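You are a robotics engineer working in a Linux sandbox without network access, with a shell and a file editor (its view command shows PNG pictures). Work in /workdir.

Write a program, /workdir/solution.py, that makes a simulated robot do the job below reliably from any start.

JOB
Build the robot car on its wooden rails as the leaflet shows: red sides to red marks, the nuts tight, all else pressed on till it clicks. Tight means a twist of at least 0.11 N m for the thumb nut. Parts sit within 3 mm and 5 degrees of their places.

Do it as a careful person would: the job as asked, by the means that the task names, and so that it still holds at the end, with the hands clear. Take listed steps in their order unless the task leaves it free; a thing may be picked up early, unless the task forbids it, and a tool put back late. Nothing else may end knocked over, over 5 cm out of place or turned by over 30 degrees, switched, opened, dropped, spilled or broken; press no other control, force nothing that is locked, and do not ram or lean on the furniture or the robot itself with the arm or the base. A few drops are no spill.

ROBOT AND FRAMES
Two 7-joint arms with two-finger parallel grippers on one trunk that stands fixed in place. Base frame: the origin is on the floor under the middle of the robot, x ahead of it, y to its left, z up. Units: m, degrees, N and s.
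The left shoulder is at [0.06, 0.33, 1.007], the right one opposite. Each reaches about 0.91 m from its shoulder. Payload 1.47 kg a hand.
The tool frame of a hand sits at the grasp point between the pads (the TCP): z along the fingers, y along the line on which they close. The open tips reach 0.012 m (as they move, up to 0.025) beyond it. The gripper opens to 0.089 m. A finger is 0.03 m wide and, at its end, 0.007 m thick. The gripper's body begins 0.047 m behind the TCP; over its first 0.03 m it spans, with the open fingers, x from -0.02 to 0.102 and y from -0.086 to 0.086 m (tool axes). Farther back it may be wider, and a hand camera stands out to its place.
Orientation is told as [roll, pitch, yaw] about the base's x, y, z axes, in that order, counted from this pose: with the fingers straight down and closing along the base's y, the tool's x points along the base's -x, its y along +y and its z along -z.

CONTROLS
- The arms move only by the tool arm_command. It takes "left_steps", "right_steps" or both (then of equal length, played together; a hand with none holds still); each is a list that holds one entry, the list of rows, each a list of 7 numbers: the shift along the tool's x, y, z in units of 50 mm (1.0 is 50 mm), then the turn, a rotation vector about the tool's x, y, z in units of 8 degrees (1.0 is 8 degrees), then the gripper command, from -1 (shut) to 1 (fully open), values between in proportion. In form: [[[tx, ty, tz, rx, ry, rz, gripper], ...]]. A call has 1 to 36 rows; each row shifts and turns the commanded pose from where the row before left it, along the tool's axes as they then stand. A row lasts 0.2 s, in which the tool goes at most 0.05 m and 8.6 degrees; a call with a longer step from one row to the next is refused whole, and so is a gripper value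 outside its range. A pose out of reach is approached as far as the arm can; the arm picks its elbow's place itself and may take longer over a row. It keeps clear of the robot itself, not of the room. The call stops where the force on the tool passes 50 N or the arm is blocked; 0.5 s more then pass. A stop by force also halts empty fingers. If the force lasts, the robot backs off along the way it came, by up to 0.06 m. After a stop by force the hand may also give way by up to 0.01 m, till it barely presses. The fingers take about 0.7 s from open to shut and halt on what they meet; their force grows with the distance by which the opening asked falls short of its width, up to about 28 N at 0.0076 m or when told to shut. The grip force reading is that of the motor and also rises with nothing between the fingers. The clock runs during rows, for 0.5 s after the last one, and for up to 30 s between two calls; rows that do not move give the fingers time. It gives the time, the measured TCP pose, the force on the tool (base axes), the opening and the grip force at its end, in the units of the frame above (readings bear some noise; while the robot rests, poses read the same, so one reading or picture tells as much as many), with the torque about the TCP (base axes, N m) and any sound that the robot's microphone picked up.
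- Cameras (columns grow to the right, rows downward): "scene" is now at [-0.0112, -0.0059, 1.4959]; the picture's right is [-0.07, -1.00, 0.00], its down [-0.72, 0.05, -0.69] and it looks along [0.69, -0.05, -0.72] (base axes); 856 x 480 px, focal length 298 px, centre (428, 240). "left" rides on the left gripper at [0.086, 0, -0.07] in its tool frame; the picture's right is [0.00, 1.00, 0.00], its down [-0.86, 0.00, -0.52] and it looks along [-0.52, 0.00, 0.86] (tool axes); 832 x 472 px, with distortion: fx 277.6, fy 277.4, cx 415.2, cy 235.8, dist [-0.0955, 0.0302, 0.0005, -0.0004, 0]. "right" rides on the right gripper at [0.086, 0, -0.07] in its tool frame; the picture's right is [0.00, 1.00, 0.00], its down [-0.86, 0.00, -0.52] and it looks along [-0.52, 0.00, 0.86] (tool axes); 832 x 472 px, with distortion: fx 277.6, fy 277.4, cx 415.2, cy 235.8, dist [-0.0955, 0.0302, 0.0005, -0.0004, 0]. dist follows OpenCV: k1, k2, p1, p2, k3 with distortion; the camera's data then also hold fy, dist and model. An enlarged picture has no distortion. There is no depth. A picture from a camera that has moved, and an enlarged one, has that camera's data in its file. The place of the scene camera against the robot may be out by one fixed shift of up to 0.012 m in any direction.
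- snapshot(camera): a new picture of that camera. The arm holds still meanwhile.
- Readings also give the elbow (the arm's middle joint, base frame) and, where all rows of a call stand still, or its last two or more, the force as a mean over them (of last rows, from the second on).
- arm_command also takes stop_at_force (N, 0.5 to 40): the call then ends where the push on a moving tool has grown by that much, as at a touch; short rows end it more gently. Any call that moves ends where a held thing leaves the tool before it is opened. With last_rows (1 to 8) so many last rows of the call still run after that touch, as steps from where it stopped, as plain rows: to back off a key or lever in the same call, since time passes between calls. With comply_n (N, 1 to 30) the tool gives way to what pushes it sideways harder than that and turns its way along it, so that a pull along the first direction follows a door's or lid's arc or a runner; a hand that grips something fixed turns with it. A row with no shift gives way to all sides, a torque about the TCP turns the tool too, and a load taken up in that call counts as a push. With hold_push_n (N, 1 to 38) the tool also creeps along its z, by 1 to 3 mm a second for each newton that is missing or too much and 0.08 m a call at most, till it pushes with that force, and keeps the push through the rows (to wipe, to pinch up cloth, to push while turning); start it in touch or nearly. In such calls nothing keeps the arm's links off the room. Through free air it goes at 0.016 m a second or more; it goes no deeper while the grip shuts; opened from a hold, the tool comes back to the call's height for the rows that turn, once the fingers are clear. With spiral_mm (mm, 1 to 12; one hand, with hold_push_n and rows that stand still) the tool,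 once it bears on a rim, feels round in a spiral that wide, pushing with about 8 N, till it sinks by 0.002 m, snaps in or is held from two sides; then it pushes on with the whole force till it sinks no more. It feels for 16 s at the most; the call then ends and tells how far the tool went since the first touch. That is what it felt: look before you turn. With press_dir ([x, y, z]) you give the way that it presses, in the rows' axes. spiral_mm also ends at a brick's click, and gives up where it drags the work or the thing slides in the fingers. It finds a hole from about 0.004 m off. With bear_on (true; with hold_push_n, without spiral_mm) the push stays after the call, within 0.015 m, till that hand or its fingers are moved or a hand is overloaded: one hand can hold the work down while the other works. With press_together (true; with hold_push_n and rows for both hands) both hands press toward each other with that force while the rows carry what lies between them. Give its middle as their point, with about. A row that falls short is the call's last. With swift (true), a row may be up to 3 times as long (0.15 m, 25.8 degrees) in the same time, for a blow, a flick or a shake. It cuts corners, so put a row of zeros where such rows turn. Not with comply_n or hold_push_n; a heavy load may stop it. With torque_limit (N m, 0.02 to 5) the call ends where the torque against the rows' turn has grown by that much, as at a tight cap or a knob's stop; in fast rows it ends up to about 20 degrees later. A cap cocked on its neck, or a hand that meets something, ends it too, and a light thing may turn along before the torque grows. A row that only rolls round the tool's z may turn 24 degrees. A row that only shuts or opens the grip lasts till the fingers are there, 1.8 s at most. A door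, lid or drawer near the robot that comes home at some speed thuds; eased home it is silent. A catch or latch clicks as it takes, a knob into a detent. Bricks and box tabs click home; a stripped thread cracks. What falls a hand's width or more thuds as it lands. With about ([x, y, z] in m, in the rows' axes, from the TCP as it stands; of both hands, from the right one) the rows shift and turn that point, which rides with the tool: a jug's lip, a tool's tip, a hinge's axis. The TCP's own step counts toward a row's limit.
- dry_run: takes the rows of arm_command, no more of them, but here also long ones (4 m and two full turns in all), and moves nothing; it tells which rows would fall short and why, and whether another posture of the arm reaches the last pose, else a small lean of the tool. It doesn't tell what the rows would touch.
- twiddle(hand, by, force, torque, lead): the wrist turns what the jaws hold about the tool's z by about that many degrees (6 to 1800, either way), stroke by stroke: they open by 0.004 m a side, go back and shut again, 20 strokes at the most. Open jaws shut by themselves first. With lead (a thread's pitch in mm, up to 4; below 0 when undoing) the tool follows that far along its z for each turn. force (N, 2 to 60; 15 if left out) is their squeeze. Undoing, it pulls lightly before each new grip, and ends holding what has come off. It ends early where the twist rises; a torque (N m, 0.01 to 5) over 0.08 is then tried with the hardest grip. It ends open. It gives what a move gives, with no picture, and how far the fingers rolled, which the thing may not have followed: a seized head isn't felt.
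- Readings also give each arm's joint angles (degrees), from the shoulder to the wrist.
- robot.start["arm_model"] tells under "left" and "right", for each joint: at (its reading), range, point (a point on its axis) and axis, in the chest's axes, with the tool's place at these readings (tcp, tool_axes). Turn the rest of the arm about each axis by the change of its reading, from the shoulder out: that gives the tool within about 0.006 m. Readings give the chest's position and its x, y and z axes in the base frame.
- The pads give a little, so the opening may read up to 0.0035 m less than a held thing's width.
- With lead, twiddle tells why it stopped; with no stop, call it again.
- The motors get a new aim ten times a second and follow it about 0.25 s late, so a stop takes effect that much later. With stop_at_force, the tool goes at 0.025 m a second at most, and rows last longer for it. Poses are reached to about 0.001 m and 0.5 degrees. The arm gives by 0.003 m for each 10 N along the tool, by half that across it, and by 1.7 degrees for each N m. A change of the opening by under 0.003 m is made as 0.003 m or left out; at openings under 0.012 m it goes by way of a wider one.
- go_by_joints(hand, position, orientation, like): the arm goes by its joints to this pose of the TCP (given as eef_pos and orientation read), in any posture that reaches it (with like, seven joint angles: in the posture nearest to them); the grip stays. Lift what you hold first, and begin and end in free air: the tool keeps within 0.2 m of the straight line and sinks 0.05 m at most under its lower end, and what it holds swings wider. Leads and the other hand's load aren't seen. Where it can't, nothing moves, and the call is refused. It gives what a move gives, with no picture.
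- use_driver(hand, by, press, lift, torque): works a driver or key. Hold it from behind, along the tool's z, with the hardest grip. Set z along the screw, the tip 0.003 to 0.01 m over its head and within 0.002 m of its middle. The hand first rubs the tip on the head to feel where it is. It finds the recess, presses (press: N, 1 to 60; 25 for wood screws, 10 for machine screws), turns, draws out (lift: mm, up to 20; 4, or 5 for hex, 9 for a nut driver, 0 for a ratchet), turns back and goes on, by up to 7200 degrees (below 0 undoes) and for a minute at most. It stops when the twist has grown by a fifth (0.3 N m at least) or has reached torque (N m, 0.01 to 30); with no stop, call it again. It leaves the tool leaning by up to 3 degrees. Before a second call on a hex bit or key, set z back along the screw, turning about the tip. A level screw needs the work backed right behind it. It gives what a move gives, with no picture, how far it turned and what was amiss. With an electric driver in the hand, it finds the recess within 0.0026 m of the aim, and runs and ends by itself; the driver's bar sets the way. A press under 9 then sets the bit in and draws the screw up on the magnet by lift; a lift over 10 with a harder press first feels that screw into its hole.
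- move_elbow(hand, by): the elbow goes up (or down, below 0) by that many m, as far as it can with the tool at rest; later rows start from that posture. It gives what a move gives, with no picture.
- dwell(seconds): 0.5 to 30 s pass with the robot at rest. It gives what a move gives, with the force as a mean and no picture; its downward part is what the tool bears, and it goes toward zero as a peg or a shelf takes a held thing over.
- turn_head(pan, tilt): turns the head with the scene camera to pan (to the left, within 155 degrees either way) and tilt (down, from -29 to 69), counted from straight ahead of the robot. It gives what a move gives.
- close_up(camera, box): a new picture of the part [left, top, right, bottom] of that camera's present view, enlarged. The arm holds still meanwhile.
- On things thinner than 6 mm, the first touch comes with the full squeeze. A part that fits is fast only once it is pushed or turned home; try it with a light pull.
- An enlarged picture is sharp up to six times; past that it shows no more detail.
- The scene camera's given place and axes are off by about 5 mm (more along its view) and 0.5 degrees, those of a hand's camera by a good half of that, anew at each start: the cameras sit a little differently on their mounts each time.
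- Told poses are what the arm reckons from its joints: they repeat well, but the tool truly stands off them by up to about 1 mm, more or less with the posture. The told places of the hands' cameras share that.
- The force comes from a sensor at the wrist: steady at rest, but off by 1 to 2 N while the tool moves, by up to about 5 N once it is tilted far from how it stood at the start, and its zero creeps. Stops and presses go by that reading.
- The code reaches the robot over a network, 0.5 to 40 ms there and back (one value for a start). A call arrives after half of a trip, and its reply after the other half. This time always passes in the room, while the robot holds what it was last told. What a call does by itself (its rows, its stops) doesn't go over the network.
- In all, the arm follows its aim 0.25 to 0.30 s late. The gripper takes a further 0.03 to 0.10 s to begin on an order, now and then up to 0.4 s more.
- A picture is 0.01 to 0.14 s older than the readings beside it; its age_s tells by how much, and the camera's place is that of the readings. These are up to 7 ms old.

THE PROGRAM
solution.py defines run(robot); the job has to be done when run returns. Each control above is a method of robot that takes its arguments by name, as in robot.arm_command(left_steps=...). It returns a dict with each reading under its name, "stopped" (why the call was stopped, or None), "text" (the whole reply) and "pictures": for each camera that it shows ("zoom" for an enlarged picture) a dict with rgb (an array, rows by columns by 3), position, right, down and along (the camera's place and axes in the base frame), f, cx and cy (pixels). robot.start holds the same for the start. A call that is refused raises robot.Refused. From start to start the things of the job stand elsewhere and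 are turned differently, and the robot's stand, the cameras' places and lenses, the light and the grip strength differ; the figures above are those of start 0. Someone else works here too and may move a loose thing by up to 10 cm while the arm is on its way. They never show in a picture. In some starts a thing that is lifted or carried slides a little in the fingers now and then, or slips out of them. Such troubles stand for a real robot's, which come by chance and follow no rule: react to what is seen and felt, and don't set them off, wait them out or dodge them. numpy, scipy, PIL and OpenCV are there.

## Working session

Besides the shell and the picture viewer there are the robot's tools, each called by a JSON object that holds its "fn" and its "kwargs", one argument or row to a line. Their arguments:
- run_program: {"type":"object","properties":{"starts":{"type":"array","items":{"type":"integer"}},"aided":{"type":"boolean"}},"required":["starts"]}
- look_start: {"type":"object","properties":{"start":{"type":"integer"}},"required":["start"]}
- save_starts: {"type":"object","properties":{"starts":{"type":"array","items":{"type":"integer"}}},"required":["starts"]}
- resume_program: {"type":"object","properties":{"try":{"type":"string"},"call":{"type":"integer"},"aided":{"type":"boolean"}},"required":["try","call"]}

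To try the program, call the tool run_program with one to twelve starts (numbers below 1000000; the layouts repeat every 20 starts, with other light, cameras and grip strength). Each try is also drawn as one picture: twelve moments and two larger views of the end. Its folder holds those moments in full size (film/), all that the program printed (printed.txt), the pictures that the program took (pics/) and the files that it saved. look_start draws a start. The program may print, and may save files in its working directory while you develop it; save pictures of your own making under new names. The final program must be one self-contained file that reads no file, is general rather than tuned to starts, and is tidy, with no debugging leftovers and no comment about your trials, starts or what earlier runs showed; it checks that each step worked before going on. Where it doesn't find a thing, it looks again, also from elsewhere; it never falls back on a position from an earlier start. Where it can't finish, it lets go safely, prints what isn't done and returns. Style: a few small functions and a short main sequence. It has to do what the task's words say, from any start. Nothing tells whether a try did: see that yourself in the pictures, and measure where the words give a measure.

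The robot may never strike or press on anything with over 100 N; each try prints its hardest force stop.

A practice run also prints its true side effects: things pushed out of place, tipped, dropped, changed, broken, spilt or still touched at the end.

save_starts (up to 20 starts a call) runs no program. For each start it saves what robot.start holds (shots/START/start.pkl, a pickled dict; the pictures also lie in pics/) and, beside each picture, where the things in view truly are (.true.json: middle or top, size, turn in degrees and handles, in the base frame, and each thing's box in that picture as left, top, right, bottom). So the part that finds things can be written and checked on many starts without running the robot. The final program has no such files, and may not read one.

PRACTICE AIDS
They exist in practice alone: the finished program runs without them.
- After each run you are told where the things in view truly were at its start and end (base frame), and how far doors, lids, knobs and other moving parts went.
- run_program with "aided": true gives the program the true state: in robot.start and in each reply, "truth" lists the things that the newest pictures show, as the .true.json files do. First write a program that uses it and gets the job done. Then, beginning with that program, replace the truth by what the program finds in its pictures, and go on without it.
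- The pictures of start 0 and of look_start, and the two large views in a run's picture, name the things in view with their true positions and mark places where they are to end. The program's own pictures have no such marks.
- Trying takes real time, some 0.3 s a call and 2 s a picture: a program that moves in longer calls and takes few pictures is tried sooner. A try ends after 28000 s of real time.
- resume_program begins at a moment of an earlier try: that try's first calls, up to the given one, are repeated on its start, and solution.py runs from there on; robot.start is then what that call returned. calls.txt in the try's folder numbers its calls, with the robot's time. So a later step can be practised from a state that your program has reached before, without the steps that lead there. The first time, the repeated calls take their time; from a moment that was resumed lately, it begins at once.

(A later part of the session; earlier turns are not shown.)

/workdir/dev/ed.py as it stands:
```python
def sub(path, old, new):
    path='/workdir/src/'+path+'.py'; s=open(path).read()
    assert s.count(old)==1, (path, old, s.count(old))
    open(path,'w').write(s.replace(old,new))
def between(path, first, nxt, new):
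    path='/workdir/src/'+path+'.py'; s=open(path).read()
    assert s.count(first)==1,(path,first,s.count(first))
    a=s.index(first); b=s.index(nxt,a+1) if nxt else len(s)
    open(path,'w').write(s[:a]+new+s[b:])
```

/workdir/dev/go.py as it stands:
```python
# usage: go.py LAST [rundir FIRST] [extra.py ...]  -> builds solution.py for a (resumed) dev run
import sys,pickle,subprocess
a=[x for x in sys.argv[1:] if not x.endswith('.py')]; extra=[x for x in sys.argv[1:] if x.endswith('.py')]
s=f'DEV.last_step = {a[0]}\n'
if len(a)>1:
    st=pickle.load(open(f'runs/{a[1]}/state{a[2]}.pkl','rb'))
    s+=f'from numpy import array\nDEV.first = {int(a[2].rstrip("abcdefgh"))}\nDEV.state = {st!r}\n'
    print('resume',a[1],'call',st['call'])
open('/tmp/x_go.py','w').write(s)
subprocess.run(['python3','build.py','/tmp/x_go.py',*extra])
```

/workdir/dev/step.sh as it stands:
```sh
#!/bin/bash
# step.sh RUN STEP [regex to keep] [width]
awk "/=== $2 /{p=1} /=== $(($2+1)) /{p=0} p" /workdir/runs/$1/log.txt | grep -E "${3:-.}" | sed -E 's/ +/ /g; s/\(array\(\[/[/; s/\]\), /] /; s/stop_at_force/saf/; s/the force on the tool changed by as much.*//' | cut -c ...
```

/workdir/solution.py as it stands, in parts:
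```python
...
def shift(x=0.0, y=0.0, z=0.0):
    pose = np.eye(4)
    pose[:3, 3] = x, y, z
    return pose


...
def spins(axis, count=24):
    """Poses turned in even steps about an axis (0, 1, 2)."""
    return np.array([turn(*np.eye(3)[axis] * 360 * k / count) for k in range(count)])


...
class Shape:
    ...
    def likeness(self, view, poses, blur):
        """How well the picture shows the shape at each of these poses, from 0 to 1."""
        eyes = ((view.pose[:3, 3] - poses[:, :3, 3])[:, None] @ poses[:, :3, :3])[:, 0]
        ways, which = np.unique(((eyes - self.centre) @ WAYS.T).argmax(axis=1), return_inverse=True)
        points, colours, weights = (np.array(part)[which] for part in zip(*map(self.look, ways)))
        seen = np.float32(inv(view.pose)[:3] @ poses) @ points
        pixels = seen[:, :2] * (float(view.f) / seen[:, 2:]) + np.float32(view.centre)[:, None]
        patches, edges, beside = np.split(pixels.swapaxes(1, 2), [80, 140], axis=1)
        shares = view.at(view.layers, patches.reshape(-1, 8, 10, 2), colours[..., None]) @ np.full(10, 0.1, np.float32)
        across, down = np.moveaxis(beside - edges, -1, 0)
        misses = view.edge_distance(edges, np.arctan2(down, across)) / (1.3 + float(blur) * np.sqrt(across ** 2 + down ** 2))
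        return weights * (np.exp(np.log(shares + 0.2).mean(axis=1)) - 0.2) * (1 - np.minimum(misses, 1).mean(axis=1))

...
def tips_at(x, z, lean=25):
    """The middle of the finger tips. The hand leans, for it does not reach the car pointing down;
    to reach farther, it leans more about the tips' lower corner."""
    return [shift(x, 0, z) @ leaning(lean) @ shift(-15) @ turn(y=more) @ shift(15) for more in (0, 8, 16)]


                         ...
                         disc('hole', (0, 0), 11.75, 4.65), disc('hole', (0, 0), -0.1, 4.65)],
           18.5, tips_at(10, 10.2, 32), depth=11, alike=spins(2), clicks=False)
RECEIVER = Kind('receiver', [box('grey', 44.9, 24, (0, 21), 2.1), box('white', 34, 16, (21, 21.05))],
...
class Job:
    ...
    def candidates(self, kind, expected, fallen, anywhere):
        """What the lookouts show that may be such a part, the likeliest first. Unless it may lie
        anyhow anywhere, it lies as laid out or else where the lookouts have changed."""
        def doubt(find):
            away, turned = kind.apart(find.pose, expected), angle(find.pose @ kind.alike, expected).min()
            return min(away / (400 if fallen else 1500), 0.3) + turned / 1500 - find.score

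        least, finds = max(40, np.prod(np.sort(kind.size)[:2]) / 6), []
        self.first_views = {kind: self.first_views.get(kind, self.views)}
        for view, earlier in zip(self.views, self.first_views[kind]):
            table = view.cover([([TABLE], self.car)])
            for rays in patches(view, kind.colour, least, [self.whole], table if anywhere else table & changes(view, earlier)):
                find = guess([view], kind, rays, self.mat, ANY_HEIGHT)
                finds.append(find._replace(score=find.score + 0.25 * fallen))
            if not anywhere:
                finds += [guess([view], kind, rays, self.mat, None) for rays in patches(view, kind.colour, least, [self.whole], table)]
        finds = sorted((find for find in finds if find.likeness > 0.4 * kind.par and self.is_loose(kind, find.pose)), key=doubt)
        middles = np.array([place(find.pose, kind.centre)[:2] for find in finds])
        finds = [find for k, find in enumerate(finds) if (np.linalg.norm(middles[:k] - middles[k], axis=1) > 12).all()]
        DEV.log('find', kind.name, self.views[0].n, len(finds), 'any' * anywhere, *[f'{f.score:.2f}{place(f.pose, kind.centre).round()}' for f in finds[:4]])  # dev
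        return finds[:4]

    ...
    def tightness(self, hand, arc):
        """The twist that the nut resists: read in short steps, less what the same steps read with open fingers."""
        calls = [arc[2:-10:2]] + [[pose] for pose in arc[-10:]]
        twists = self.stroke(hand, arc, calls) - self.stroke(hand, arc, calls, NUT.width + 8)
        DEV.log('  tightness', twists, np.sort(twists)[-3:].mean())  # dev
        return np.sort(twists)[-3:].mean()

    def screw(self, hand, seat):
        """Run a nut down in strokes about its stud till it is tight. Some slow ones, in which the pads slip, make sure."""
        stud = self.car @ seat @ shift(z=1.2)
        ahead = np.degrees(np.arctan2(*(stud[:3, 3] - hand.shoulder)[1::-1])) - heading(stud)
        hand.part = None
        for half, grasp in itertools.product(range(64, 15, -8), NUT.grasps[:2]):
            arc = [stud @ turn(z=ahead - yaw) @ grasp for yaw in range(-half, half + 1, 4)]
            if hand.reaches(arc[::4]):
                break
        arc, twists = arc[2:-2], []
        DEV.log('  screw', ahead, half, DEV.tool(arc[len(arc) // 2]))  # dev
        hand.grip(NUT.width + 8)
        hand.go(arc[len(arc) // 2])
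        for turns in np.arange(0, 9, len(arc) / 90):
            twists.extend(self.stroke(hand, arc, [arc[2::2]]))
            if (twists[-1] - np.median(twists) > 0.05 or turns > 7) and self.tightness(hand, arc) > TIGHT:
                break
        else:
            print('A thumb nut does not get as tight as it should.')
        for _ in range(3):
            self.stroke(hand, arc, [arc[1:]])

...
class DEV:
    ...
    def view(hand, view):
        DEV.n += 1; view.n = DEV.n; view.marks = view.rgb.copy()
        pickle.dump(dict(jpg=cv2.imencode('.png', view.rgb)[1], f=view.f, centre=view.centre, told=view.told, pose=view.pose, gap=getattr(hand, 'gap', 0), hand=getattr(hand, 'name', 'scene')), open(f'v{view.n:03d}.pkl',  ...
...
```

```bash
cd /workdir && cat src/plan.py src/dev.py build.py dev/mix.py dev/t_case.py
```

```text
# ---------------------------------------------------------------- choosing how to take a part

GAPE = 6  # by how much the fingers stand wider than the part
DROP = 8  # from this high at most, a part is let go over the mat
Move = collections.namedtuple('Move', 'cost hand pose grasp width goal')  # takes a part from pose to goal


def footholds(flat, out, cell):
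    """Where the finger tips may stand over a part that is given as cells, each with how far its two
    faces stand out: for a small, a middling and a large patch of touch, no deeper than is needed."""
    for x in np.arange(flat[:, 0].min() - 11, flat[:, 0].max() + 12, 2 * cell):
        across, depths = abs(flat[:, 0] - x), np.arange(flat[:, 1].min(), flat[:, 1].min() + 62, cell)
        near, ahead = across < 17.5, flat[across < 17.5, 1] - depths[:, None]
        faces = np.where(ahead < 1.5, out[:, None, near], -99).max(axis=2, initial=-99)
        touch = (across[near] < 14) & (ahead < -2) & (ahead > -36) & (out[:, None, near] > faces[..., None] - 0.7).all(axis=0)
        area, width = touch.sum(axis=1) * cell ** 2, faces.sum(axis=0)
        grade = np.digitize(area, (10, 30, 70, 160, 330))
        for k in np.flatnonzero((np.diff(grade, prepend=0) > 0) & (width > 4.5) & (width < 80)):
            tips = x, (faces[0, k] - faces[1, k]) / 2, depths[k]
            yield tips, width[k], area[k], flat[near][touch[k]].mean(axis=0)


@functools.cache
def pinches(kind):
    """Ways to pinch the part from all round: the tool's poses in its frame, the widths, and how poor each hold is."""
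    radius, cell = np.linalg.norm(kind.size) / 2, max(1.2, kind.size.max() / 60)
    span = np.arange(-radius, radius, cell)
    grid, holds = np.array([(x, 0, z) for x in span for z in span]), []
    for frame in shift(*kind.centre) @ np.array([turn(), turn(z=90), turn(x=90)]):
        out = np.array([5000 - first_hit([(kind.solids, np.eye(4))], eye, unit(place(frame, grid) - eye))[0]
                        for eye in place(frame, [(0, 5000, 0), (0, -5000, 0)])])
        hit = np.isfinite(out).all(axis=0)
        for hand in frame @ spins(1, 48):
            flat, weight = (place(inv(hand), points)[..., ::2] for points in (place(frame, grid[hit]), kind.weight))
            for tips, width, area, touch in footholds(flat, out[:, hit], cell):
                pose = hand @ shift(*tips - UP * tip_reach(width))
                cost = 0.8 * np.exp(-area / 40) + np.linalg.norm(touch - weight) / 60
                holds += [(pose, width, cost), (pose * [-1, -1, 1, 1], width, cost)]
    return [np.array(values) for values in zip(*holds)]


def hand_boxes(width):
    """The room that the hand takes to grip this width: middles and half sizes in the tool frame."""
    tip, half = tip_reach(width), (width + GAPE) / 2
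    boxes = [(-13.5, 13.5, half + 7, -20, tip), (-15.8, 15.8, half + 7, -20, tip - 2.3),
             (-8, 8, half + 14, -20, tip - 11.5), (-18, 18, half + 28, -47, tip - 33),
             (-28, 28, 86, -82, -47), (-56, 40, 50, -290, -82), (0, 108, 22, -100, -60)]
    x0, x1, y, z0, z1 = np.moveaxis([np.broadcast_arrays(*row, tip)[:5] for row in boxes], 0, -1)
    return np.stack([x0 + x1, 0 * y, z0 + z1], -1) / 2, np.stack([x1 - x0, 2 * y, z1 - z0], -1) / 2


def hand_lowest(poses, widths):
    middles, halves = hand_boxes(widths)
    up = poses[..., None, 2, :3]
    return (middles * up - halves * abs(up)).sum(axis=-1).min(axis=-1) + poses[..., 2, 3]


def hand_gaps(pose, width, points):
    """How far each point stays outside the hand."""
    middles, halves = hand_boxes(width)
    return (abs(place(inv(pose), points).T.copy() - middles[..., None]) - halves[..., None]).max(axis=1).min(axis=0)


def strain(hand, poses, widths, floor, play=0):
    """How awkward these poses are for the hand; infinite where it can't be there.

    With play, the floor may halt it that much short of a pose.
    """
    turned, wrist = angle(poses, leaning(25)), poses[:, 1, 3] - 247 * poses[:, 1, 2]
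    some = np.flatnonzero((turned < 115) & (poses[:, 2, 2] < -0.1) & (abs(poses[:, 2, 1]) < 0.7)
                          & (abs(wrist) < 420) & (hand.side * wrist > -150))
    costs, poses = np.full(len(poses), np.inf), poses[some]
    x, y, z = np.einsum('nij,ni->jn', poses[:, :3, :3], hand.shoulder - 70 * UP - poses[:, :3, 3])
    stretch = np.hypot(np.hypot(x, y) - 76, z + 247)
    short = np.maximum(floor + 0.8 - hand_lowest(poses, np.broadcast_to(widths, costs.shape)[some]), 0)
    costs[some] = np.where((stretch < 643) & (short <= play),
                           0.6 * (turned[some] / 110) ** 2 + np.maximum(stretch - 600, 0) / 300 + short / 5, np.inf)
    return costs


def shell(solids):
    """Points on the top and the sides of some solids, as if they reached down to the mat."""
    eye, grid = 5000 * UP, np.dstack([*np.mgrid[-100:101:2.5, -90:91:2.5], np.zeros((81, 73))])
    tops = np.fmax(5000 - first_hit([(solids, np.eye(4))], eye, unit(grid.reshape(-1, 3) - eye))[0], -RAILS)
    tops = tops.reshape(grid.shape[:2])
    feet = np.maximum(cv2.erode(tops, np.ones((3, 3))) - 1, 2 - RAILS)
    return np.vstack([(grid + (tops - drop)[..., None] * UP)[tops - drop > feet] for drop in range(0, 170, 5)])


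def clutter(views, known, car):
    """Points on the table round the mat, and those over the mat through which no picture shows a free line
    of sight, unless most pictures show a known thing there."""
    ground = place(car, [(x, y, -RAILS) for x in range(-200, 160, 4) for y in range(-440, 441, 4)])
    bare = np.any([view.shows(ground) & (view.at(cv2.erode(view.masks['mat'], np.ones((7, 7))), view.pixels(ground)) > 0)
                   for view in views], axis=0)
    rim = ConvexHull(ground[bare, :2]).equations
    on_mat = (ground[:, :2] @ rim[:, :2].T + rim[:, 2]).max(axis=1) < 1
    covers = [cv2.dilate(view.cover(known + view.hand), np.ones((3, 3)), iterations=int(view.f / 250)) for view in views]
    points = [ground[~on_mat] - 4 * UP]
    for height in 5, 14, 23, 33, 47, 61:
        level, votes = ground[on_mat] + height * UP, 0
        for view, cover in zip(views, covers):
            free = view.masks['mat'] | view.masks['wood'] * (height > 10) | ~view.masks['black'] & (height > 40)
            pixels = view.pixels(level)
            votes += view.shows(level) * np.select([view.at(cover, pixels) > 0, view.at(free, pixels) > 0], [-0.6, -9], 1)
        points.append(level[votes > 0])
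    return np.vstack(points)


def cheapest(moves):
    return sorted(moves, key=lambda move: move.cost)


class Planner:
    """Chooses a hand and a hold for a loose part: one that sets it on the car if there is any,
    else one that puts it down on the mat in a better way."""

    def __init__(self, kind, pose, seat, mat, car_points, clutter_points, failed):
        self.kind, self.pose, self.seat, self.mat, self.failed = kind, pose, seat, mat, failed
        self.points, self.hard = np.vstack([car_points, clutter_points]), len(car_points)
        self.tree, self.middle = cKDTree(self.points), car_points[:, 1].mean()
        self.unusual = np.inf if kind.laid_out is kind else 2  # only what needs a stand is set in with any pinch

    def crowding(self, pose, width):
        """How much is in the hand's way; infinite where it would meet the car."""
        near = np.array(self.tree.query_ball_point(place(pose, [0, 0, -60]), 135), int)
        gaps = hand_gaps(pose, width, self.points[near])
        if (gaps[near < self.hard] < 0.7).any():
            return np.inf
        return 0.25 * np.sqrt(np.clip(1 - gaps / 4, 0, 1).sum()) + 0.04 * np.sum(gaps < -2)

    def hindrance(self, pose, width):
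        """The crowding of a hold, and more if one like it has failed before."""
        return self.crowding(pose, width) + 1.5 * sum(
            np.linalg.norm(twist(inv(old) @ pose) * [1, 1, 1, 0.4, 0.4, 0.4]) < 10 for old in self.failed)

    def places(self, hand):
        """Poses for the part on roomy spots of the mat, and what it costs to put it there."""
        def cost(spot):
            tools = np.array([shift(*spot + 35 * UP) @ leaning(lean) for lean in (-25, 0, 65)])
            room = self.tree.query(spot + 5 * UP)[0] - self.kind.size.max() / 2
            return (np.sum(np.minimum([self.crowding(tool, 50) for tool in tools], 4) / 8)
                    + np.minimum(strain(hand, tools, 50, self.mat - 20), 1).sum() / 2 + max(25 - room, 0) / 10
                    + np.linalg.norm(spot - self.pose[:3, 3]) / 1500 + np.linalg.norm(spot - self.seat[:3, 3]) / 1000)

        spots = [np.array([x, self.middle + hand.side * y, self.mat]) for x in range(500, 800, 20) for y in range(0, 380, 20)]
        spots = sorted(spots, key=cost)[:4:3]
        turns = (spins(2, 12)[:, None] @ self.kind.lies @ shift(*-self.kind.centre)).reshape(-1, 4, 4)
        poses = [shift(*spot - UP * self.kind.lowest(pose)) @ pose for spot in spots for pose in turns]
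        return poses, 1.2 + np.repeat([cost(spot) for spot in spots], len(turns))

    def prospects(self, hand, impatience):
        """The places, each with the cost of the whole way to the seat, if need be by way of further places."""
        kind, (places, prices) = self.kind, self.places(hand)
        grasps, widths, costs = pinches(kind)
        uses = sum(hand_lowest(lie @ grasps, widths) > kind.lowest(lie) + 0.8 - drop for lie in kind.lies for drop in (0, DROP))
        odds = (4.0 ** uses - 1) * np.where(strain(hand, self.seat @ grasps, widths, self.mat) < np.inf, 4, 1)
        picks = DICE.choice(len(odds), min(np.count_nonzero(odds), 2500), replace=False, p=odds / odds.sum())
        usual = (kind.alike[:, None] @ kind.grasps).reshape(-1, 4, 4)
        grasps = np.vstack([grasps[picks], usual])
        widths, costs = np.r_[widths[picks], [kind.width] * len(usual)], np.r_[costs[picks], [0] * len(usual)]
        ends = strain(hand, self.seat @ grasps, widths, self.mat)
        ends[:len(picks)] += self.unusual
        for k in np.flatnonzero(ends[:len(picks)] < np.inf):
            ends[k] += self.crowding(self.seat @ grasps[k], widths[k])
        takes, puts = (np.array([strain(hand, pose @ grasps, widths, self.mat, play) for pose in places]) for play in (0, DROP))
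        totals = np.full(len(places), np.inf)
        for _ in range(4):
            onward = costs + np.minimum(ends, (puts + totals[:, None]).min(axis=0))
            totals = prices + (takes + onward).min(axis=1)
        same = [angle(spins(2)[:, None] @ pose @ kind.alike, self.pose).min() < 20 for pose in places]
        return [(pose, total) for pose, total in zip(places, totals + impatience * np.array(same)) if total < np.inf and (
            angle(pose @ kind.alike, self.pose).min() > 20 or kind.apart(pose, self.pose) > 50)]

    def moves(self, hand, holds, goals, usual=False):
        """The best moves that take the part with one of these holds to one of these goals."""
        picks = DICE.permutation(len(holds[0]) * len(self.kind.alike))[:80000]
        poses = self.pose @ self.kind.alike[picks // len(holds[0])]
        grasps, widths, costs = (values[picks % len(holds[0])] for values in holds)
        costs += strain(hand, poses @ grasps, widths, self.mat) + max(0, hand.side * (self.middle - self.pose[1, 3])) / 400
        poses, grasps, widths, costs = (values[costs < np.inf][:5000] for values in (poses, grasps, widths, costs))
        table = np.array([price + costs + strain(hand, goal @ grasps, widths, self.mat, DROP) for goal, price in goals])
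        hindrance, moves, worst = functools.cache(lambda k: self.hindrance(poses[k] @ grasps[k], widths[k])), [], np.inf
        for j, k in np.argwhere(table < np.inf)[np.argsort(table[table < np.inf])]:
            if table[j, k] > worst:
                break
            cost, goal = table[j, k] + hindrance(k), goals[j][0]
            if cost < worst and not usual:
                cost += self.crowding(goal @ grasps[k], widths[k])
            if cost < worst:
                moves = cheapest(moves + [Move(cost, hand, poses[k], grasps[k], widths[k], goal)])[:30]
                worst = moves[-1].cost if len(moves) == 30 else np.inf
        return moves

    def refuge(self, move):
        """Where to leave the part if the move fails: where it lay, unless that was not on the mat."""
        rests = self.kind.laid_out.lowest(self.pose), self.kind.lowest(self.pose)
        if move.goal is not self.seat or min(abs(rests - np.array([self.kind.rest, 0]) - self.mat)) < 2:
            return move.pose
        places, prices = self.places(move.hand)
        return places[np.argmin(prices + strain(move.hand, places @ move.grasp, move.width, self.mat, DROP))]

    def choices(self, hands, impatience):
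        """Some good moves, the best first. One that only shifts the part costs so much more as the impatience."""
        kind, count = self.kind, len(self.kind.grasps)
        usual = kind.grasps, np.full(count, float(kind.width)), 0.15 * np.arange(count)
        moves = [move for hand in hands for move in self.moves(hand, usual, [(self.seat, 0)], True)]
        yield from cheapest(move for move in moves if move.cost < 1.6)[:12]
        for hand in hands:
            moves += self.moves(hand, pinches(kind), [*self.prospects(hand, impatience), (self.seat, self.unusual)])
        yield from cheapest(moves)[::3]
import time, pickle, resource
from PIL import Image
np.set_printoptions(precision=2, suppress=True, linewidth=200)
class DEV:
    n = 0; last = None; clock = 0; quiet = False; t0 = time.time(); lines = []
    @staticmethod
    def log(*a):
        with open('log.txt', 'a') as f: print(f'[{DEV.clock:.0f}]', *[np.round(x, 2) if isinstance(x, float) else x for x in a], file=f)
    @staticmethod
    def reply(hand, r, options):
        DEV.clock = r['clock']
        extra = {k: v for k, v in r.items() if not k.startswith(('left_', 'right_', 'chest', 'head', 'text', 'pict', 'clock', 'stopped', 'truth', 'arm_model')) and 'joints allow' not in k and 'so far' not in k}
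        if ('hold_push_n' in options or 'torque_limit' in options or extra or r['stopped']) and not DEV.quiet:
            DEV.log('   ', hand.name[0], {k: v for k, v in options.items() if k not in ('press_dir', 'about')}, hand.pose[:3, 3], 'F', hand.read('wrist_force'), 'T', hand.read('wrist_torque'), 'gap', hand.gap, (r['stopped'] or '')[8:75], extra)
    @staticmethod
    def view(hand, view):
        DEV.n += 1; view.n = DEV.n; view.marks = view.rgb.copy()
        pickle.dump(dict(jpg=cv2.imencode('.png', view.rgb)[1], f=view.f, centre=view.centre, told=view.told, pose=view.pose, gap=getattr(hand, 'gap', 0), hand=getattr(hand, 'name', 'scene')), open(f'v{view.n:03d}.pkl', 'wb'))
    @staticmethod
    def fitted(view, points, offsets):
        if not hasattr(view, 'marks'): return
        for (u, v), o in zip(view.pixels(points), offsets):
            cv2.circle(view.marks, (int(round(u)), int(round(v))), 1, (255, 0, 255) if abs(o) < .35 else (0, 255, 0), -1)
        if hasattr(view, 'n'): Image.fromarray(view.marks).save(f'v{view.n:03d}.jpg', quality=88)
    @staticmethod
    def tool(p):
        lean = np.degrees(np.arctan2(p[2, 0], -p[2, 2])); yaw = np.degrees(np.arctan2(p[0, 1], -p[1, 1]))
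        return f'({p[0, 3]:.0f},{p[1, 3]:.0f},{p[2, 3]:.0f} lean {lean:.0f} yaw {yaw:.0f} roll {np.degrees(np.arcsin(p[2, 1])):.0f})'
    @staticmethod
    def lie(p):
        k = abs(p[2, :3]).argmax(); a = (k + 1) % 3 if k != 2 else 0; a = 2 if k != 2 else 0
        return f'up {"+" if p[2, k] > 0 else "-"}{"xyz"[k]} tilt {np.degrees(np.arccos(min(1, abs(p[2, k])))):.0f} {"xyz"[a]}@{np.degrees(np.arctan2(p[1, a], p[0, a])):.0f}'
    @staticmethod
    def move(kind, m, seat):
        DEV.log('  plan', m.hand.name, m.cost, 'w', m.width, 'at', DEV.tool(m.pose @ m.grasp), 'to', 'seat' if m.goal is seat else (place(m.goal, kind.centre)[:2], DEV.lie(m.goal)), DEV.tool(m.goal @ m.grasp))
    @staticmethod
    def drawn(view, shape, pose):
        for u, w in view.pixels(outlines(view.pose[:3, 3], np.linalg.norm(shape.size) / 80, shape.solids, pose)[0]): cv2.circle(view.marks, (int(u), int(w)), 1, (255, 0, 255), -1)
        Image.fromarray(view.marks).save(f'v{view.n:03d}.jpg', quality=88)
    attempts = 99; count = 0; carry = None; skip_screw = False; press = {}; calls = 0; first = 0; last_step = 99; state = None; hook = None
    @staticmethod
    def save(job, k):
        st = dict(call=DEV.calls, car=job.car.tolist(), mat=float(job.mat), hands={s: dict(correction=h.correction.tolist(), opening=h.opening, bias=h.bias.tolist(), aim=h.aim.tolist(), lens={a: h.lens[a] for a in ('f', 'cx', 'cy', 'dist')}, model=h.model) for s, h in zip(SIDES, job.hands)}, extra=getattr(job, 'dev_extra', None))
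        pickle.dump(st, open(f'state{k}.pkl', 'wb'))
        DEV.log(f'=== {k} call {DEV.calls} wall {time.time() - DEV.t0:.0f} cpu {time.process_time():.0f} MB {resource.getrusage(0).ru_maxrss // 1024}')
class Counting:
    def __init__(self, robot):
        self.robot, self.Refused, self.start = robot, robot.Refused, dict(robot.start)
    def __getattr__(self, name):
        def call(**kw):
            DEV.calls += 1
            return getattr(self.robot, name)(**kw)
        return call
def run(robot):
    robot = Counting(robot)
    st = DEV.state
    if st:
        DEV.calls = st['call']
        robot.start['pictures'] = {n: dict(st['hands'][s]['lens'], rgb=np.zeros((472, 832, 3))) for s, n in ((1, 'left'), (-1, 'right'))}
        robot.start['arm_model'] = {n: st['hands'][s]['model'] for s, n in ((1, 'left'), (-1, 'right'))}
        if 'left_eef_pos' not in robot.start: robot.start.update({k: v for k, v in robot.dwell(seconds=0.5).items() if k != 'pictures'})
    job = Job(robot)
    if st:
        job.car = np.array(st['car']); job.mat = st.get('mat', job.car[2, 3] - RAILS)
        for s, h in zip(SIDES, job.hands):
            h.correction, h.opening, h.bias = np.array(st['hands'][s]['correction']), st['hands'][s]['opening'], np.array(st['hands'][s]['bias'])
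            h.aim = np.array(st['hands'][s].get('aim', h.pose))
        for kind, seat in STEPS[:DEV.first]: job.add(kind, seat)
    else:
        job.get_ready()
    if DEV.hook: return DEV.hook(job)
    lost = set()
    for k, (kind, seat) in enumerate(STEPS):
        if DEV.first <= k:
            DEV.save(job, k); DEV.step = k
            if k > DEV.last_step: break
            if (11 in lost and k > 11) or (k > 17 and k - 18 in lost): continue
            try:
                job.do(kind, seat)
            except Trouble as t:
                print('FAILED', k, kind.name, t); DEV.log('FAILED', k, kind.name, t); lost.add(k)
                if not DEV.carry: break
                job.recover()
    DEV.save(job, 20)
    job.stand_clear()
import sys,re
final='final' in sys.argv
names=['geom','see','find','hunt','kit','hand','plan','job']
extra=[a for a in sys.argv[1:] if a!='final']
src=''.join(open(f'src/{n}.py').read() for n in names)
if final: src=''.join(l for l in src.splitlines(True) if not l.rstrip().endswith('# dev'))
else: src+='\n\n'+open('src/dev.py').read()+''.join('\n\n'+open(e).read() for e in extra)
open('solution.py','w').write(src)
compile(src,'solution.py','exec')
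# usage: mix.py MODE MODE ... ; MODE = full | skip | drop:python-list ; each launched program takes the next mode
import sys,subprocess,shutil,os
shutil.rmtree('/tmp/modes',ignore_errors=True); os.makedirs('/tmp/modes'); os.chmod('/tmp/modes',0o777)
s=f'''
def take_mode():
    import os
    for n, mode in enumerate({sys.argv[1:]!r}):
        try: os.close(os.open(f'/tmp/modes/{{n}}', os.O_CREAT | os.O_EXCL))
        except FileExistsError: continue
        except OSError: return {sys.argv[1:]!r}[os.getpid() % {len(sys.argv)-1}]
        return mode
    return 'skip'
plain_run = run
def run(robot):
    mode = take_mode(); DEV.log('MODE', mode); print(mode)
    DEV.skip_screw = mode != 'full'
    if mode.startswith('drop'): DEV.drop_steps = eval(mode[5:])
    else: DEV.carry = None; DEV.attempts = 99
    plain_run(robot)
'''
open('/tmp/x_mix.py','w').write(s)
subprocess.run(['python3','dev/go.py','99','dev/x_drop.py','/tmp/x_mix.py'])
# t_case.py RUN STEP lookoutview inspectview x y z : replays identify + planner offline
import sys,os,re,types; sys.path.insert(0,'/workdir/dev'); sys.path.insert(0,'/workdir')
import solution as S
from solution import *
from loadv import load
from t_graph import hands
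def case(run,k,a,b,c):
    st=pickle.load(open(f'/workdir/runs/{run}/state{k}.pkl','rb')); car=np.array(st['car']); mat=st['mat']; kind,seat=STEPS[k]
    V=lambda n: load(f'/workdir/runs/{run}/v{n:03d}.pkl',S)
    outs,views=[V(a),V(a+1)],[V(b),V(b+1)]
    built=CHASSIS+[s.moved(t) for kk,t in STEPS[:k] for s in kk.solids]
    f=identify(views,kind,Find(0,0,shift(*np.array(c)-kind.centre),kind,views[:1]),mat)
    pts=clutter(outs+views,[(built,car),(f.shape.solids,f.pose)],car)
    return kind,f,Planner(kind,f.pose,car@seat,mat,place(car,shell(built)),pts,[]),pts,outs
if __name__=='__main__':
    run,k,a,b=sys.argv[1],*map(int,sys.argv[2:5]); kind,f,P,pts,outs=case(run,k,a,b,list(map(float,sys.argv[5:8])))
    print(DEV.lie(f.pose),f.likeness,'low',kind.lowest(f.pose)-P.mat,P.mat)
    hand=hands[int(f.pose[1,3]<-55)]
    goals=P.prospects(hand,0); up=[g for g in goals if abs(g[0][2,2])>.9]; print('goals',len(goals),min(g[1] for g in goals),min(g[1] for g in up))
    for gs in goals,up:
        for m in P.moves(hand,pinches(kind),gs)[:30:8]:
            print(round(m.cost,2),'w',round(m.width),DEV.tool(m.pose@m.grasp),DEV.lie(m.goal),DEV.tool(m.goal@m.grasp),'crowd',round(P.crowding(m.pose@m.grasp,m.width),2),round(P.crowding(m.goal@m.grasp,m.width),2),'strain',strain(hand,np.array([m.pose@m.grasp,m.goal@m.grasp]),m.width,P.mat,DROP))
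    im=np.zeros((800,1800,3),np.uint8)
    for p in pts[np.argsort(pts[:,2])]: cv2.circle(im,(int(900-2*(p[1]+55)),int(2*(890-p[0]))),3,[(80,80,255),(0,200,255),(0,255,0),(255,255,0),(255,120,0),(255,0,0)][min(5,int((p[2]-P.mat)/10.2))],-1)
    cv2.circle(im,(int(900-2*(f.pose[1,3]+55)),int(2*(890-f.pose[0,3]))),10,(255,255,255),-1)
    Image.fromarray(np.vstack([im,cv2.resize(np.hstack([v.rgb for v in outs]),(1800,510))])).resize((1350,982)).save('/tmp/a.png')
```

```bash
cd /workdir && ls runs | tail -12; for r in 041_start62 041_start64; do grep -E "find thumb|inspect" runs/$r/log.txt | grep -A3 "find thumb" | cut -c1-220 | head -40; echo; done; grep -hE "find (left|right) motor" runs/04[01]_*/log.txt | cut -c1-170 | head -20
```

```text
036_start57
037_start54
038_start54
039_start54
040_start52
041_start58
041_start59
041_start60
041_start61
041_start62
041_start63
041_start64
[532] find thumb nut 100 7  0.95[ 699. -320.  758.] 0.92[ 698. -370.  758.] 0.87[ 749. -320.  756.] 0.82[ 748. -370.  758.]
[540]  inspect 102 [0.78, 0.76, 0.71] [ 698.97 -320.    757.55] up +z tilt 0 x@-69 0.7
[551] find thumb nut 107 31  0.91[ 710. -264.  758.] 0.87[ 699. -370.  758.] 0.85[ 749. -320.  757.] 0.84[ 750. -371.  758.]
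[574]  inspect 109 [0.8, 0.78, 0.72] [ 710.06 -264.15  756.99] up +z tilt 0 x@-72 0.73
[911] find thumb nut 115 24  0.92[ 749. -320.  756.] 0.90[ 698. -370.  758.] 0.86[ 750. -372.  758.] 0.68[ 833. -220.  759.]
[927]  inspect 117 [0.79, 0.78, 0.71] [ 748.65 -319.82  756.86] up +z tilt 0 x@102 0.72
[1208] find thumb nut 123 37  0.82[615. 228. 816.] 0.73[721. 244. 804.] 0.71[730. 210. 770.] 0.90[ 699. -370.  757.]
[1228]  inspect 125 [0.43, 0.42, 0.55] [618.86 239.87 794.36] up -x tilt 17 z@90 0.55
[1247] find thumb nut 130 33  0.91[ 698. -370.  758.] 0.71[800. 251. 806.] 0.84[ 748. -371.  756.] 0.65[795. 207. 816.]
[1271]  inspect 132 [0.81, 0.78, 0.72] [ 698.57 -370.16  756.84] up +z tilt 0 x@111 0.73
[1537] find thumb nut 138 40  0.85[ 751. -373.  759.] 0.67[ 832. -221.  761.] 0.84[608. 239. 777.] 0.66[ 811. -107.  826.]
[1554]  inspect 140 [0.8, 0.78, 0.72] [ 748.29 -370.57  756.6 ] up +z tilt 0 x@159 0.72
[1838]  inspect 148 [0.98, 0.96, 0.89] [614.68 240.8  762.63] up +z tilt 0 x@0 0.9
[1879]  inspect 155 [0.8, 0.1, 0.6] [ 819.07 -345.54  793.98] up +z tilt 0 x@-0 0.66

[598] find thumb nut 113 8  0.95[ 697. -321.  757.] 0.89[ 698. -372.  754.] 0.88[ 748. -372.  755.] 0.85[ 748. -322.  755.]
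[606]  inspect 115 [0.8, 0.78, 0.71] [ 697.92 -321.26  756.25] up +z tilt 0 x@-59 0.72
[913] find thumb nut 121 16  0.93[ 698. -372.  754.] 0.88[ 748. -322.  755.] 0.87[ 748. -372.  755.] 0.78[621. 227. 800.]
[925]  inspect 123 [0.81, 0.77, 0.72] [ 698.2  -371.15  756.52] up +z tilt 0 x@90 0.73
[1211] find thumb nut 129 23  0.81[607. 232. 794.] 0.71[717. 234. 809.] 0.89[ 748. -372.  754.] 0.68[714. 220. 822.]
[1226]  inspect 131 [0.41, 0.46, 0.55] [605.76 235.97 772.79] up +y tilt 28 z@-90 0.55
[1243] find thumb nut 136 16  0.81[807. 251. 784.] 0.76[800. 204. 799.] 0.77[799. 236. 802.] 0.75[604. 244. 759.]
[1260]  inspect 138 [0.19, 0.4, 0.42] [823.44 258.29 761.63] up +y tilt 24 z@179 0.42
[1266]  inspect 140 [0.18, 0.41, 0.44] [820.19 206.5  760.96] up -y tilt 19 z@-1 0.44
[1272]  inspect 142 [0.19, 0.33, 0.38] [820.41 242.22 758.96] up -y tilt 14 z@-3 0.38
--
[1287] find thumb nut 146 43  0.83[618. 164. 839.] 0.93[ 747. -372.  756.] 0.74[604. 234. 766.] 0.75[801. 203. 810.]
[1308]  inspect 148 [0.41, 0.48, 0.53] [605.6  235.07 775.61] up +y tilt 41 z@-90 0.53
[1329] find thumb nut 153 17  0.80[611. 228. 826.] 0.76[818. 257. 761.] 0.87[ 748. -322.  756.] 0.85[ 748. -373.  754.]
[1347]  inspect 155 [0.42, 0.51, 0.57] [616.71 241.33 792.95] up +x tilt 28 z@85 0.57
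[1361] find thumb nut 160 13  0.77[613. 230. 815.] 0.75[621. 239. 780.] 0.88[ 748. -322.  756.] 0.86[ 748. -372.  755.]
[1378]  inspect 162 [0.4, 0.45, 0.54] [605.28 242.19 772.89] up -x tilt 14 z@-96 0.54
[1393] find thumb nut 167 17  0.80[618. 229. 819.] 0.91[ 748. -322.  755.] 0.74[607. 238. 794.] 0.88[ 748. -372.  754.]
[1410]  inspect 169 [0.43, 0.43, 0.56] [617.68 241.1  793.8 ] up -x tilt 39 z@85 0.56
[1426] find thumb nut 174 15  0.79[612. 227. 832.] 0.91[ 748. -322.  755.] 0.88[ 748. -372.  754.] 0.74[803. 249. 793.]
[1443]  inspect 176 [0.4, 0.49, 0.55] [605.24 242.61 771.5 ] up +y tilt 20 z@-96 0.55
[1460] find thumb nut 181 15  0.78[607. 235. 791.] 0.77[804. 235. 791.] 0.88[ 748. -322.  756.] 0.74[817. 231. 764.]
[1476]  inspect 183 [0.42, 0.49, 0.52] [605.36 241.63 773.57] up -y tilt 32 z@-95 0.53
[1482]  inspect 185 [0.15, 0.37, 0.33] [820.52 238.21 756.86] up -y tilt 0 z@-0 0.31
[1492]  inspect 187 [0.8, 0.77, 0.73] [ 747.94 -321.46  756.39] up +z tilt 0 x@-67 0.72
[1798] find thumb nut 193 27  0.87[ 748. -372.  755.] 0.69[ 832. -222.  758.] 0.59[ 544. -246.  796.] 0.78[801. 204. 798.]
[1812]  inspect 195 [0.81, 0.8, 0.74] [ 747.69 -371.56  756.26] up +z tilt 0 x@-111 0.74
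[2088]  inspect 203 [0.97, 0.96, 0.89] [613.76 242.57 760.17] up +z tilt 0 x@-5 0.89
[2118]  inspect 210 [0.98, 0.96, 0.9] [648.01 142.04 760.55] up +z tilt 0 x@176 0.9

[33] find left motor 8 2  0.75[607.  83. 762.] 0.57[ 607. -187.  762.]
[61] find left motor 15 2  0.99[607.  85. 760.] 0.59[ 607. -188.  762.]
[100] find right motor 23 1  0.78[ 607. -200.  760.]
[33] find left motor 8 2  0.75[603.  81. 760.] 0.57[ 604. -186.  760.]
[72] find right motor 16 1  0.77[ 604. -197.  763.]
[114] find right motor 25 2  0.86[754. -80. 784.] 0.38[ 763. -124.  762.]
[165] find right motor 31 1  0.82[ 593. -166.  781.]
[207] find right motor 37 1  0.96[599.  67. 760.]
[33] find left motor 8 2  0.76[607.  85. 762.] 0.53[ 606. -185.  761.]
[71] find right motor 16 1  0.75[ 606. -195.  762.]
[32] find left motor 8 2  0.78[606.  87. 761.] 0.55[ 606. -183.  762.]
[70] find right motor 16 1  0.74[ 606. -194.  761.]
[111] find right motor 25 1  0.63[749. -90. 802.]
[156] find right motor 31 1  0.94[ 600. -173.  762.]
[33] find left motor 8 2  0.69[609.  85. 763.] 0.53[ 609. -187.  761.]
[70] find right motor 16 1  0.77[ 609. -196.  763.]
[35] find left motor 8 2  0.70[607.  86. 762.] 0.58[ 607. -187.  760.]
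[74] find right motor 16 1  0.80[ 607. -196.  761.]
[33] find left motor 8 2  0.79[605.  82. 760.] 0.57[ 606. -190.  761.]
[72] find right motor 16 1  0.82[ 605. -200.  762.]
```

```bash
cd /workdir && cat dev/nuts.py; python3 dev/nuts.py 041; grep -h "tightness" runs/041_start6[0-4]/log.txt runs/041_start5[89]/log.txt | cut -c1-160
```

```text
import re,sys,glob
for d in sorted(glob.glob(f'/workdir/runs/{sys.argv[1]}*')):
    L=open(d+'/log.txt').read()
    for step in L.split('=== ')[1:]:
      if 'screw ' in step:
        head,blk=step.rsplit('screw ',1); half=int(blk.split()[1]); per=2*half-16
        out=[];n=0;skip=False;tw=[]
        for l in [l for l in blk.splitlines() if 'stroke' in l or 'tightness' in l]:
            v=re.search(r'\[([-\d. ]+)\]',l[l.index(']')+1:]).group(1).split()
            if 'tightness' in l: out.append(f'T@{n*per}:{l.split()[-1]}(mean {sum(map(float,v))/len(v):.2f})')
            elif len(v)==1: n+=1
            else: skip=not skip; n+=skip
        print(d[-2:],step[:2],'pick yaw',re.findall(r'plan.*?yaw (-?\d+).*?yaw (-?\d+)',head)[-1],half,'total',n*per,*out)
62 12 pick yaw ('3', '0') 56 total 2976 T@2400:0.12(mean 0.09) T@2688:0.15(mean 0.08)
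62 13 pick yaw ('-33', '-0') 48 total 2480 T@2240:0.19(mean 0.14)
62 14 pick yaw ('6', '-1') 64 total 2688 T@2352:0.19(mean 0.14)
62 15 pick yaw ('-6', '-1') 64 total 2688 T@2352:0.21(mean 0.15)
63 12 pick yaw ('3', '0') 56 total 2592 T@2304:0.13(mean 0.09)
63 13 pick yaw ('-6', '-0') 64 total 2688 T@2352:0.18(mean 0.14)
63 14 pick yaw ('-6', '-0') 64 total 2576 T@2240:0.18(mean 0.13)
63 15 pick yaw ('-7', '-1') 64 total 3024 T@2688:0.18(mean 0.12)
64 12 pick yaw ('1', '0') 56 total 2784 T@2496:0.18(mean 0.09)
64 13 pick yaw ('0', '-1') 48 total 2480 T@2240:0.17(mean 0.11)
64 14 pick yaw ('-7', '-1') 64 total 2800 T@1568:0.05(mean 0.04) T@2464:0.17(mean 0.09)
64 15 pick yaw ('-6', '-1') 64 total 2688 T@2352:0.15(mean 0.08)
[828]   tightness [0.07 0.05 0.03 0.12 0.13 0.12 0.11 0.12 0.09 0.02 0.08] 0.12
[874]   tightness [ 0.06  0.07  0.05  0.04  0.11  0.16  0.15  0.14  0.09  0.05 -0.01] 0.15
[1174]   tightness [0.14 0.14 0.13 0.14 0.18 0.17 0.09 0.04 0.1  0.14 0.22] 0.19
[1497]   tightness [0.17 0.2  0.12 0.12 0.06 0.11 0.14 0.19 0.16 0.18 0.14] 0.19
[1788]   tightness [0.13 0.18 0.16 0.15 0.16 0.08 0.07 0.1  0.17 0.21 0.23] 0.21
[813]   tightness [ 0.12  0.09  0.09  0.02 -0.01  0.13  0.08  0.13  0.12  0.13  0.09] 0.13
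[1091]   tightness [0.17 0.16 0.16 0.17 0.16 0.07 0.05 0.06 0.15 0.16 0.2 ] 0.18
[1372]   tightness [0.15 0.13 0.11 0.02 0.07 0.08 0.16 0.13 0.17 0.16 0.21] 0.18
[1684]   tightness [0.21 0.16 0.14 0.09 0.1  0.08 0.08 0.11 0.14 0.17 0.07] 0.18
[874]   tightness [ 0.12  0.05  0.04  0.11  0.18  0.19  0.13  0.17  0.01  0.07 -0.03] 0.18
[1175]   tightness [0.16 0.07 0.12 0.1  0.03 0.13 0.19 0.17 0.12 0.11 0.06] 0.17
[1664]   tightness [0.04 0.03 0.03 0.02 0.04 0.03 0.04 0.03 0.03 0.04 0.08] 0.05
[1756]   tightness [0.04 0.08 0.07 0.   0.11 0.03 0.21 0.15 0.15 0.11 0.08] 0.17
[2042]   tightness [0.03 0.   0.09 0.1  0.18 0.15 0.12 0.1  0.02 0.02 0.12] 0.15
```

```bash
cd /workdir && for r in 041_start62 041_start63; do sh dev/step.sh $r 12 'screw|stroke|tight' 200 | (head -1; tail -12); echo; done; sh dev/step.sh 041_start62 14 'screw|stroke|tight' 200 | (head -1; tail -8)
```

```text
[601] screw 23.1 56 (794,-19,856 lean 40 yaw 23 roll 0)

[581] screw 23.04 56 (794,-19,855 lean 40 yaw 23 roll 0)

[1297] screw 28.7 64 (670,-12,855 lean 32 yaw 28 roll 0)
```

```bash
cd /workdir && for r in 041_start62 041_start63; do awk '/=== 12 /,/=== 13 /' runs/$r/log.txt | grep -E 'stroke|tight' | tail -13 | cut -c1-170; echo; done;  awk '/=== 14 /,/=== 15 /' runs/041_start62/log.txt | grep -E 'stroke|tight' | tail -9 | cut -c1-170
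```

```text
[791]   stroke [-0.18] [ 3.5  0.2 -0.2] 18.8 [ 0.57 -1.05  0.32]
[798]   stroke [-0.1] [ 1.4 -0.1 -0.7] 18.4 [ 0.47 -1.15 -0.48]
[813]   stroke [-0.03 -0.05 -0.07  0.   -0.01  0.   -0.01 -0.06 -0.06 -0.14 -0.11] [ 1.6 -0.1  0.7] 18.4 [-1.03  0.55 -0.08]
[828]   stroke [-0.1  -0.1  -0.1  -0.12 -0.14 -0.12 -0.12 -0.18 -0.15 -0.16 -0.19] [1.9 1.1 0.2] 26.8 [-0.43  0.15  0.42]
[828]   tightness [0.07 0.05 0.03 0.12 0.13 0.12 0.11 0.12 0.09 0.02 0.08] 0.12
[835]   stroke [-0.23] [ 0.  -0.6 -0.2] 18.8 [-0.23 -0.65  0.12]
[844]   stroke [-0.12] [ 2.2  0.5 -0.9] 18.8 [-0.33 -0.15  0.22]
[859]   stroke [ 0.01 -0.02 -0.03 -0.05  0.    0.07  0.04  0.   -0.04 -0.08 -0.15] [ 2.1 -0.6  0. ] 18.8 [ 0.07 -0.05 -0.38]
[874]   stroke [-0.05 -0.09 -0.08 -0.09 -0.11 -0.09 -0.11 -0.14 -0.13 -0.13 -0.14] [1.3 0.9 0.1] 26.8 [ 0.27 -0.05  0.52]
[874]   tightness [ 0.06  0.07  0.05  0.04  0.11  0.16  0.15  0.14  0.09  0.05 -0.01] 0.15
[883]   stroke [-0.1] [-0.6 -1.5  0.1] 18.8 [ 0.17 -1.05 -0.08]
[893]   stroke [-0.12] [0.7 1.  0.3] 18.8 [-0.43 -0.85 -0.48]
[903]   stroke [-0.09] [ 0.4 -1.5  0.8] 18.8 [-0.13 -0.75  0.32]

[726]   stroke [0.01] [-0.8 -1.1 -0.5] 18.5 [ 0.06 -0.32 -0.2 ]
[736]   stroke [0.02] [ 0.2 -3.  -0.9] 18.9 [ 0.36 -0.52  0.3 ]
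[744]   stroke [0.] [ 0.5 -0.7 -0.1] 18.9 [ 0.16 -0.22 -0.4 ]
[753]   stroke [-0.03] [-1.6 -2.  -1. ] 18.9 [ 0.46 -0.22  0.3 ]
[762]   stroke [-0.01] [-0.8 -1.4 -1. ] 18.9 [ 0.26 -0.32 -0.2 ]
[771]   stroke [0.] [-1.  -1.9 -1.4] 18.9 [-0.14 -0.12  0.1 ]
[780]   stroke [0.07] [-1.4 -1.6 -0.2] 18.5 [ 0.26 -0.42  0.1 ]
[795]   stroke [ 0.14  0.1   0.09  0.05 -0.01  0.1   0.1   0.13  0.11  0.09  0.07] [ 0.  -1.4  1. ] 18.9 [-0.04  0.28  0.2 ]
[813]   stroke [ 0.02  0.01  0.    0.03  0.   -0.03  0.02  0.   -0.01 -0.04 -0.02] [ 0.1  0.1 -0.1] 26.6 [-0.04 -0.62  1.3 ]
[813]   tightness [ 0.12  0.09  0.09  0.02 -0.01  0.13  0.08  0.13  0.12  0.13  0.09] 0.13
[823]   stroke [0.09] [2.7 0.4 0.5] 18.9 [ 0.96 -1.12 -0.7 ]
[833]   stroke [0.1] [0.3 0.1 0.5] 18.5 [-0.54 -0.02 -0.1 ]
[843]   stroke [-0.04] [-0.8  0.1  2.1] 0.0 [0. 0. 0.]

[1449]   stroke [-0.2] [1.1 2.2 0. ] 18.4 [ 0.2  -0.15 -0.01]
[1458]   stroke [-0.13] [1.2 1.3 0.7] 18.8 [ 0.   -0.15 -0.21]
[1466]   stroke [-0.09] [0.4 2.  0.3] 18.8 [-0.2   0.35 -0.51]
[1480]   stroke [ 0.07  0.07 -0.01  0.   -0.06 -0.02  0.01  0.04  0.02  0.01 -0.01] [ 1.7  5.2 -0.1] 18.8 [-0.4   0.35  0.49]
[1497]   stroke [-0.1  -0.13 -0.13 -0.12 -0.12 -0.13 -0.13 -0.15 -0.14 -0.17 -0.15] [ 1.7  1.  -0.3] 26.0 [-0.3  -0.65 -0.21]
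[1497]   tightness [0.17 0.2  0.12 0.12 0.06 0.11 0.14 0.19 0.16 0.18 0.14] 0.19
[1508]   stroke [0.] [1.7 4.3 0. ] 18.8 [ 0.9  -0.25 -0.51]
[1519]   stroke [0.04] [1.4 4.6 0.2] 18.8 [ 0.6  -0.15 -0.01]
[1530]   stroke [0.04] [1.3 4.9 0. ] 18.8 [-0.2  -0.05  0.59]
```

```bash
cd /workdir && cp -r src dev/src_041 && python3 - <<'E'
import sys; sys.path.insert(0,'/workdir/dev')
from ed import *
sub('hunt','(float(view.f) / seen[:, 2:])','(float(view.f) / np.maximum(seen[:, 2:], 1))')
sub('kit','18.5, tips_at(10, 10.2, 32), depth=11, alike=spins(2), clicks=False)','18.5, tips_at(12, 10.2, 32), depth=11, alike=spins(2), clicks=False, par=0.8)')
sub('job','(400 if fallen else 1500)','(400 if fallen else 3000)')
sub('job','find.score + 0.25 * fallen))','find.score + (0.25 if fallen else -0.15)))')
sub('job','''        calls = [arc[2:-10:2]] + [[pose] for pose in arc[-10:]]
''','''        calls = [[pose] for pose in arc[1:]]
''')
sub('job','''twists, np.sort(twists)[-3:].mean())  # dev
        return np.sort(twists)[-3:].mean()''','''twists, np.sort(twists)[-5:].mean())  # dev
        return np.sort(twists)[-5:].mean()''')
sub('job','stud = self.car @ seat @ shift(z=1.2)','stud = self.car @ seat @ shift(z=0.3)')
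E
cat dev/x_drop.py; python3 dev/mix.py full full full full full 'drop:[12,13,14,15]' 'drop:[7,9,12,14,16]' && grep -c "" solution.py
```

```text
DEV.skip_screw = True
DEV.attempts = 9
DEV.dropped = set()
DEV.drop_steps = getattr(DEV, 'drop_steps', range(20))
def carry(job, hand, above, near):
    import random
    if DEV.step in DEV.dropped or DEV.step not in DEV.drop_steps: return
    DEV.dropped.add(DEV.step)
    rnd = random.Random(int(1e4 * abs(hand.correction[0, 3])) + 1000 * DEV.step)
    height = job.safe_height(hand, [hand.aim, *hand.way([above], 25, 15)])
    ends = [at_height(end, max(height, end[2, 3])) for end in (hand.aim, above)]
    way = hand.way([*ends, above], 25) + [above] * 3
    hover = len(way)
    way += hand.way([above, near], 10)[len(hand.way([above], 10)):] + [near] * 2
    cut = rnd.randrange(1, len(way))
    way = (way + [near] * 2)[:cut + 2]
    width = hand.gap
    hand.play(way, [hand.opening] * cut + [min(width + 12, OPEN)] * 2)
    hand.opening = min(width + 12, OPEN)
    hand.play([hand.aim] * 3)
    DEV.log('DROP', hand.part.name, 'cut', cut, 'hover', hover, 'at', place(inv(job.car) @ hand.aim @ hand.held, hand.part.centre))
    raise Trouble('injected')
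DEV.carry = carry
1627
```

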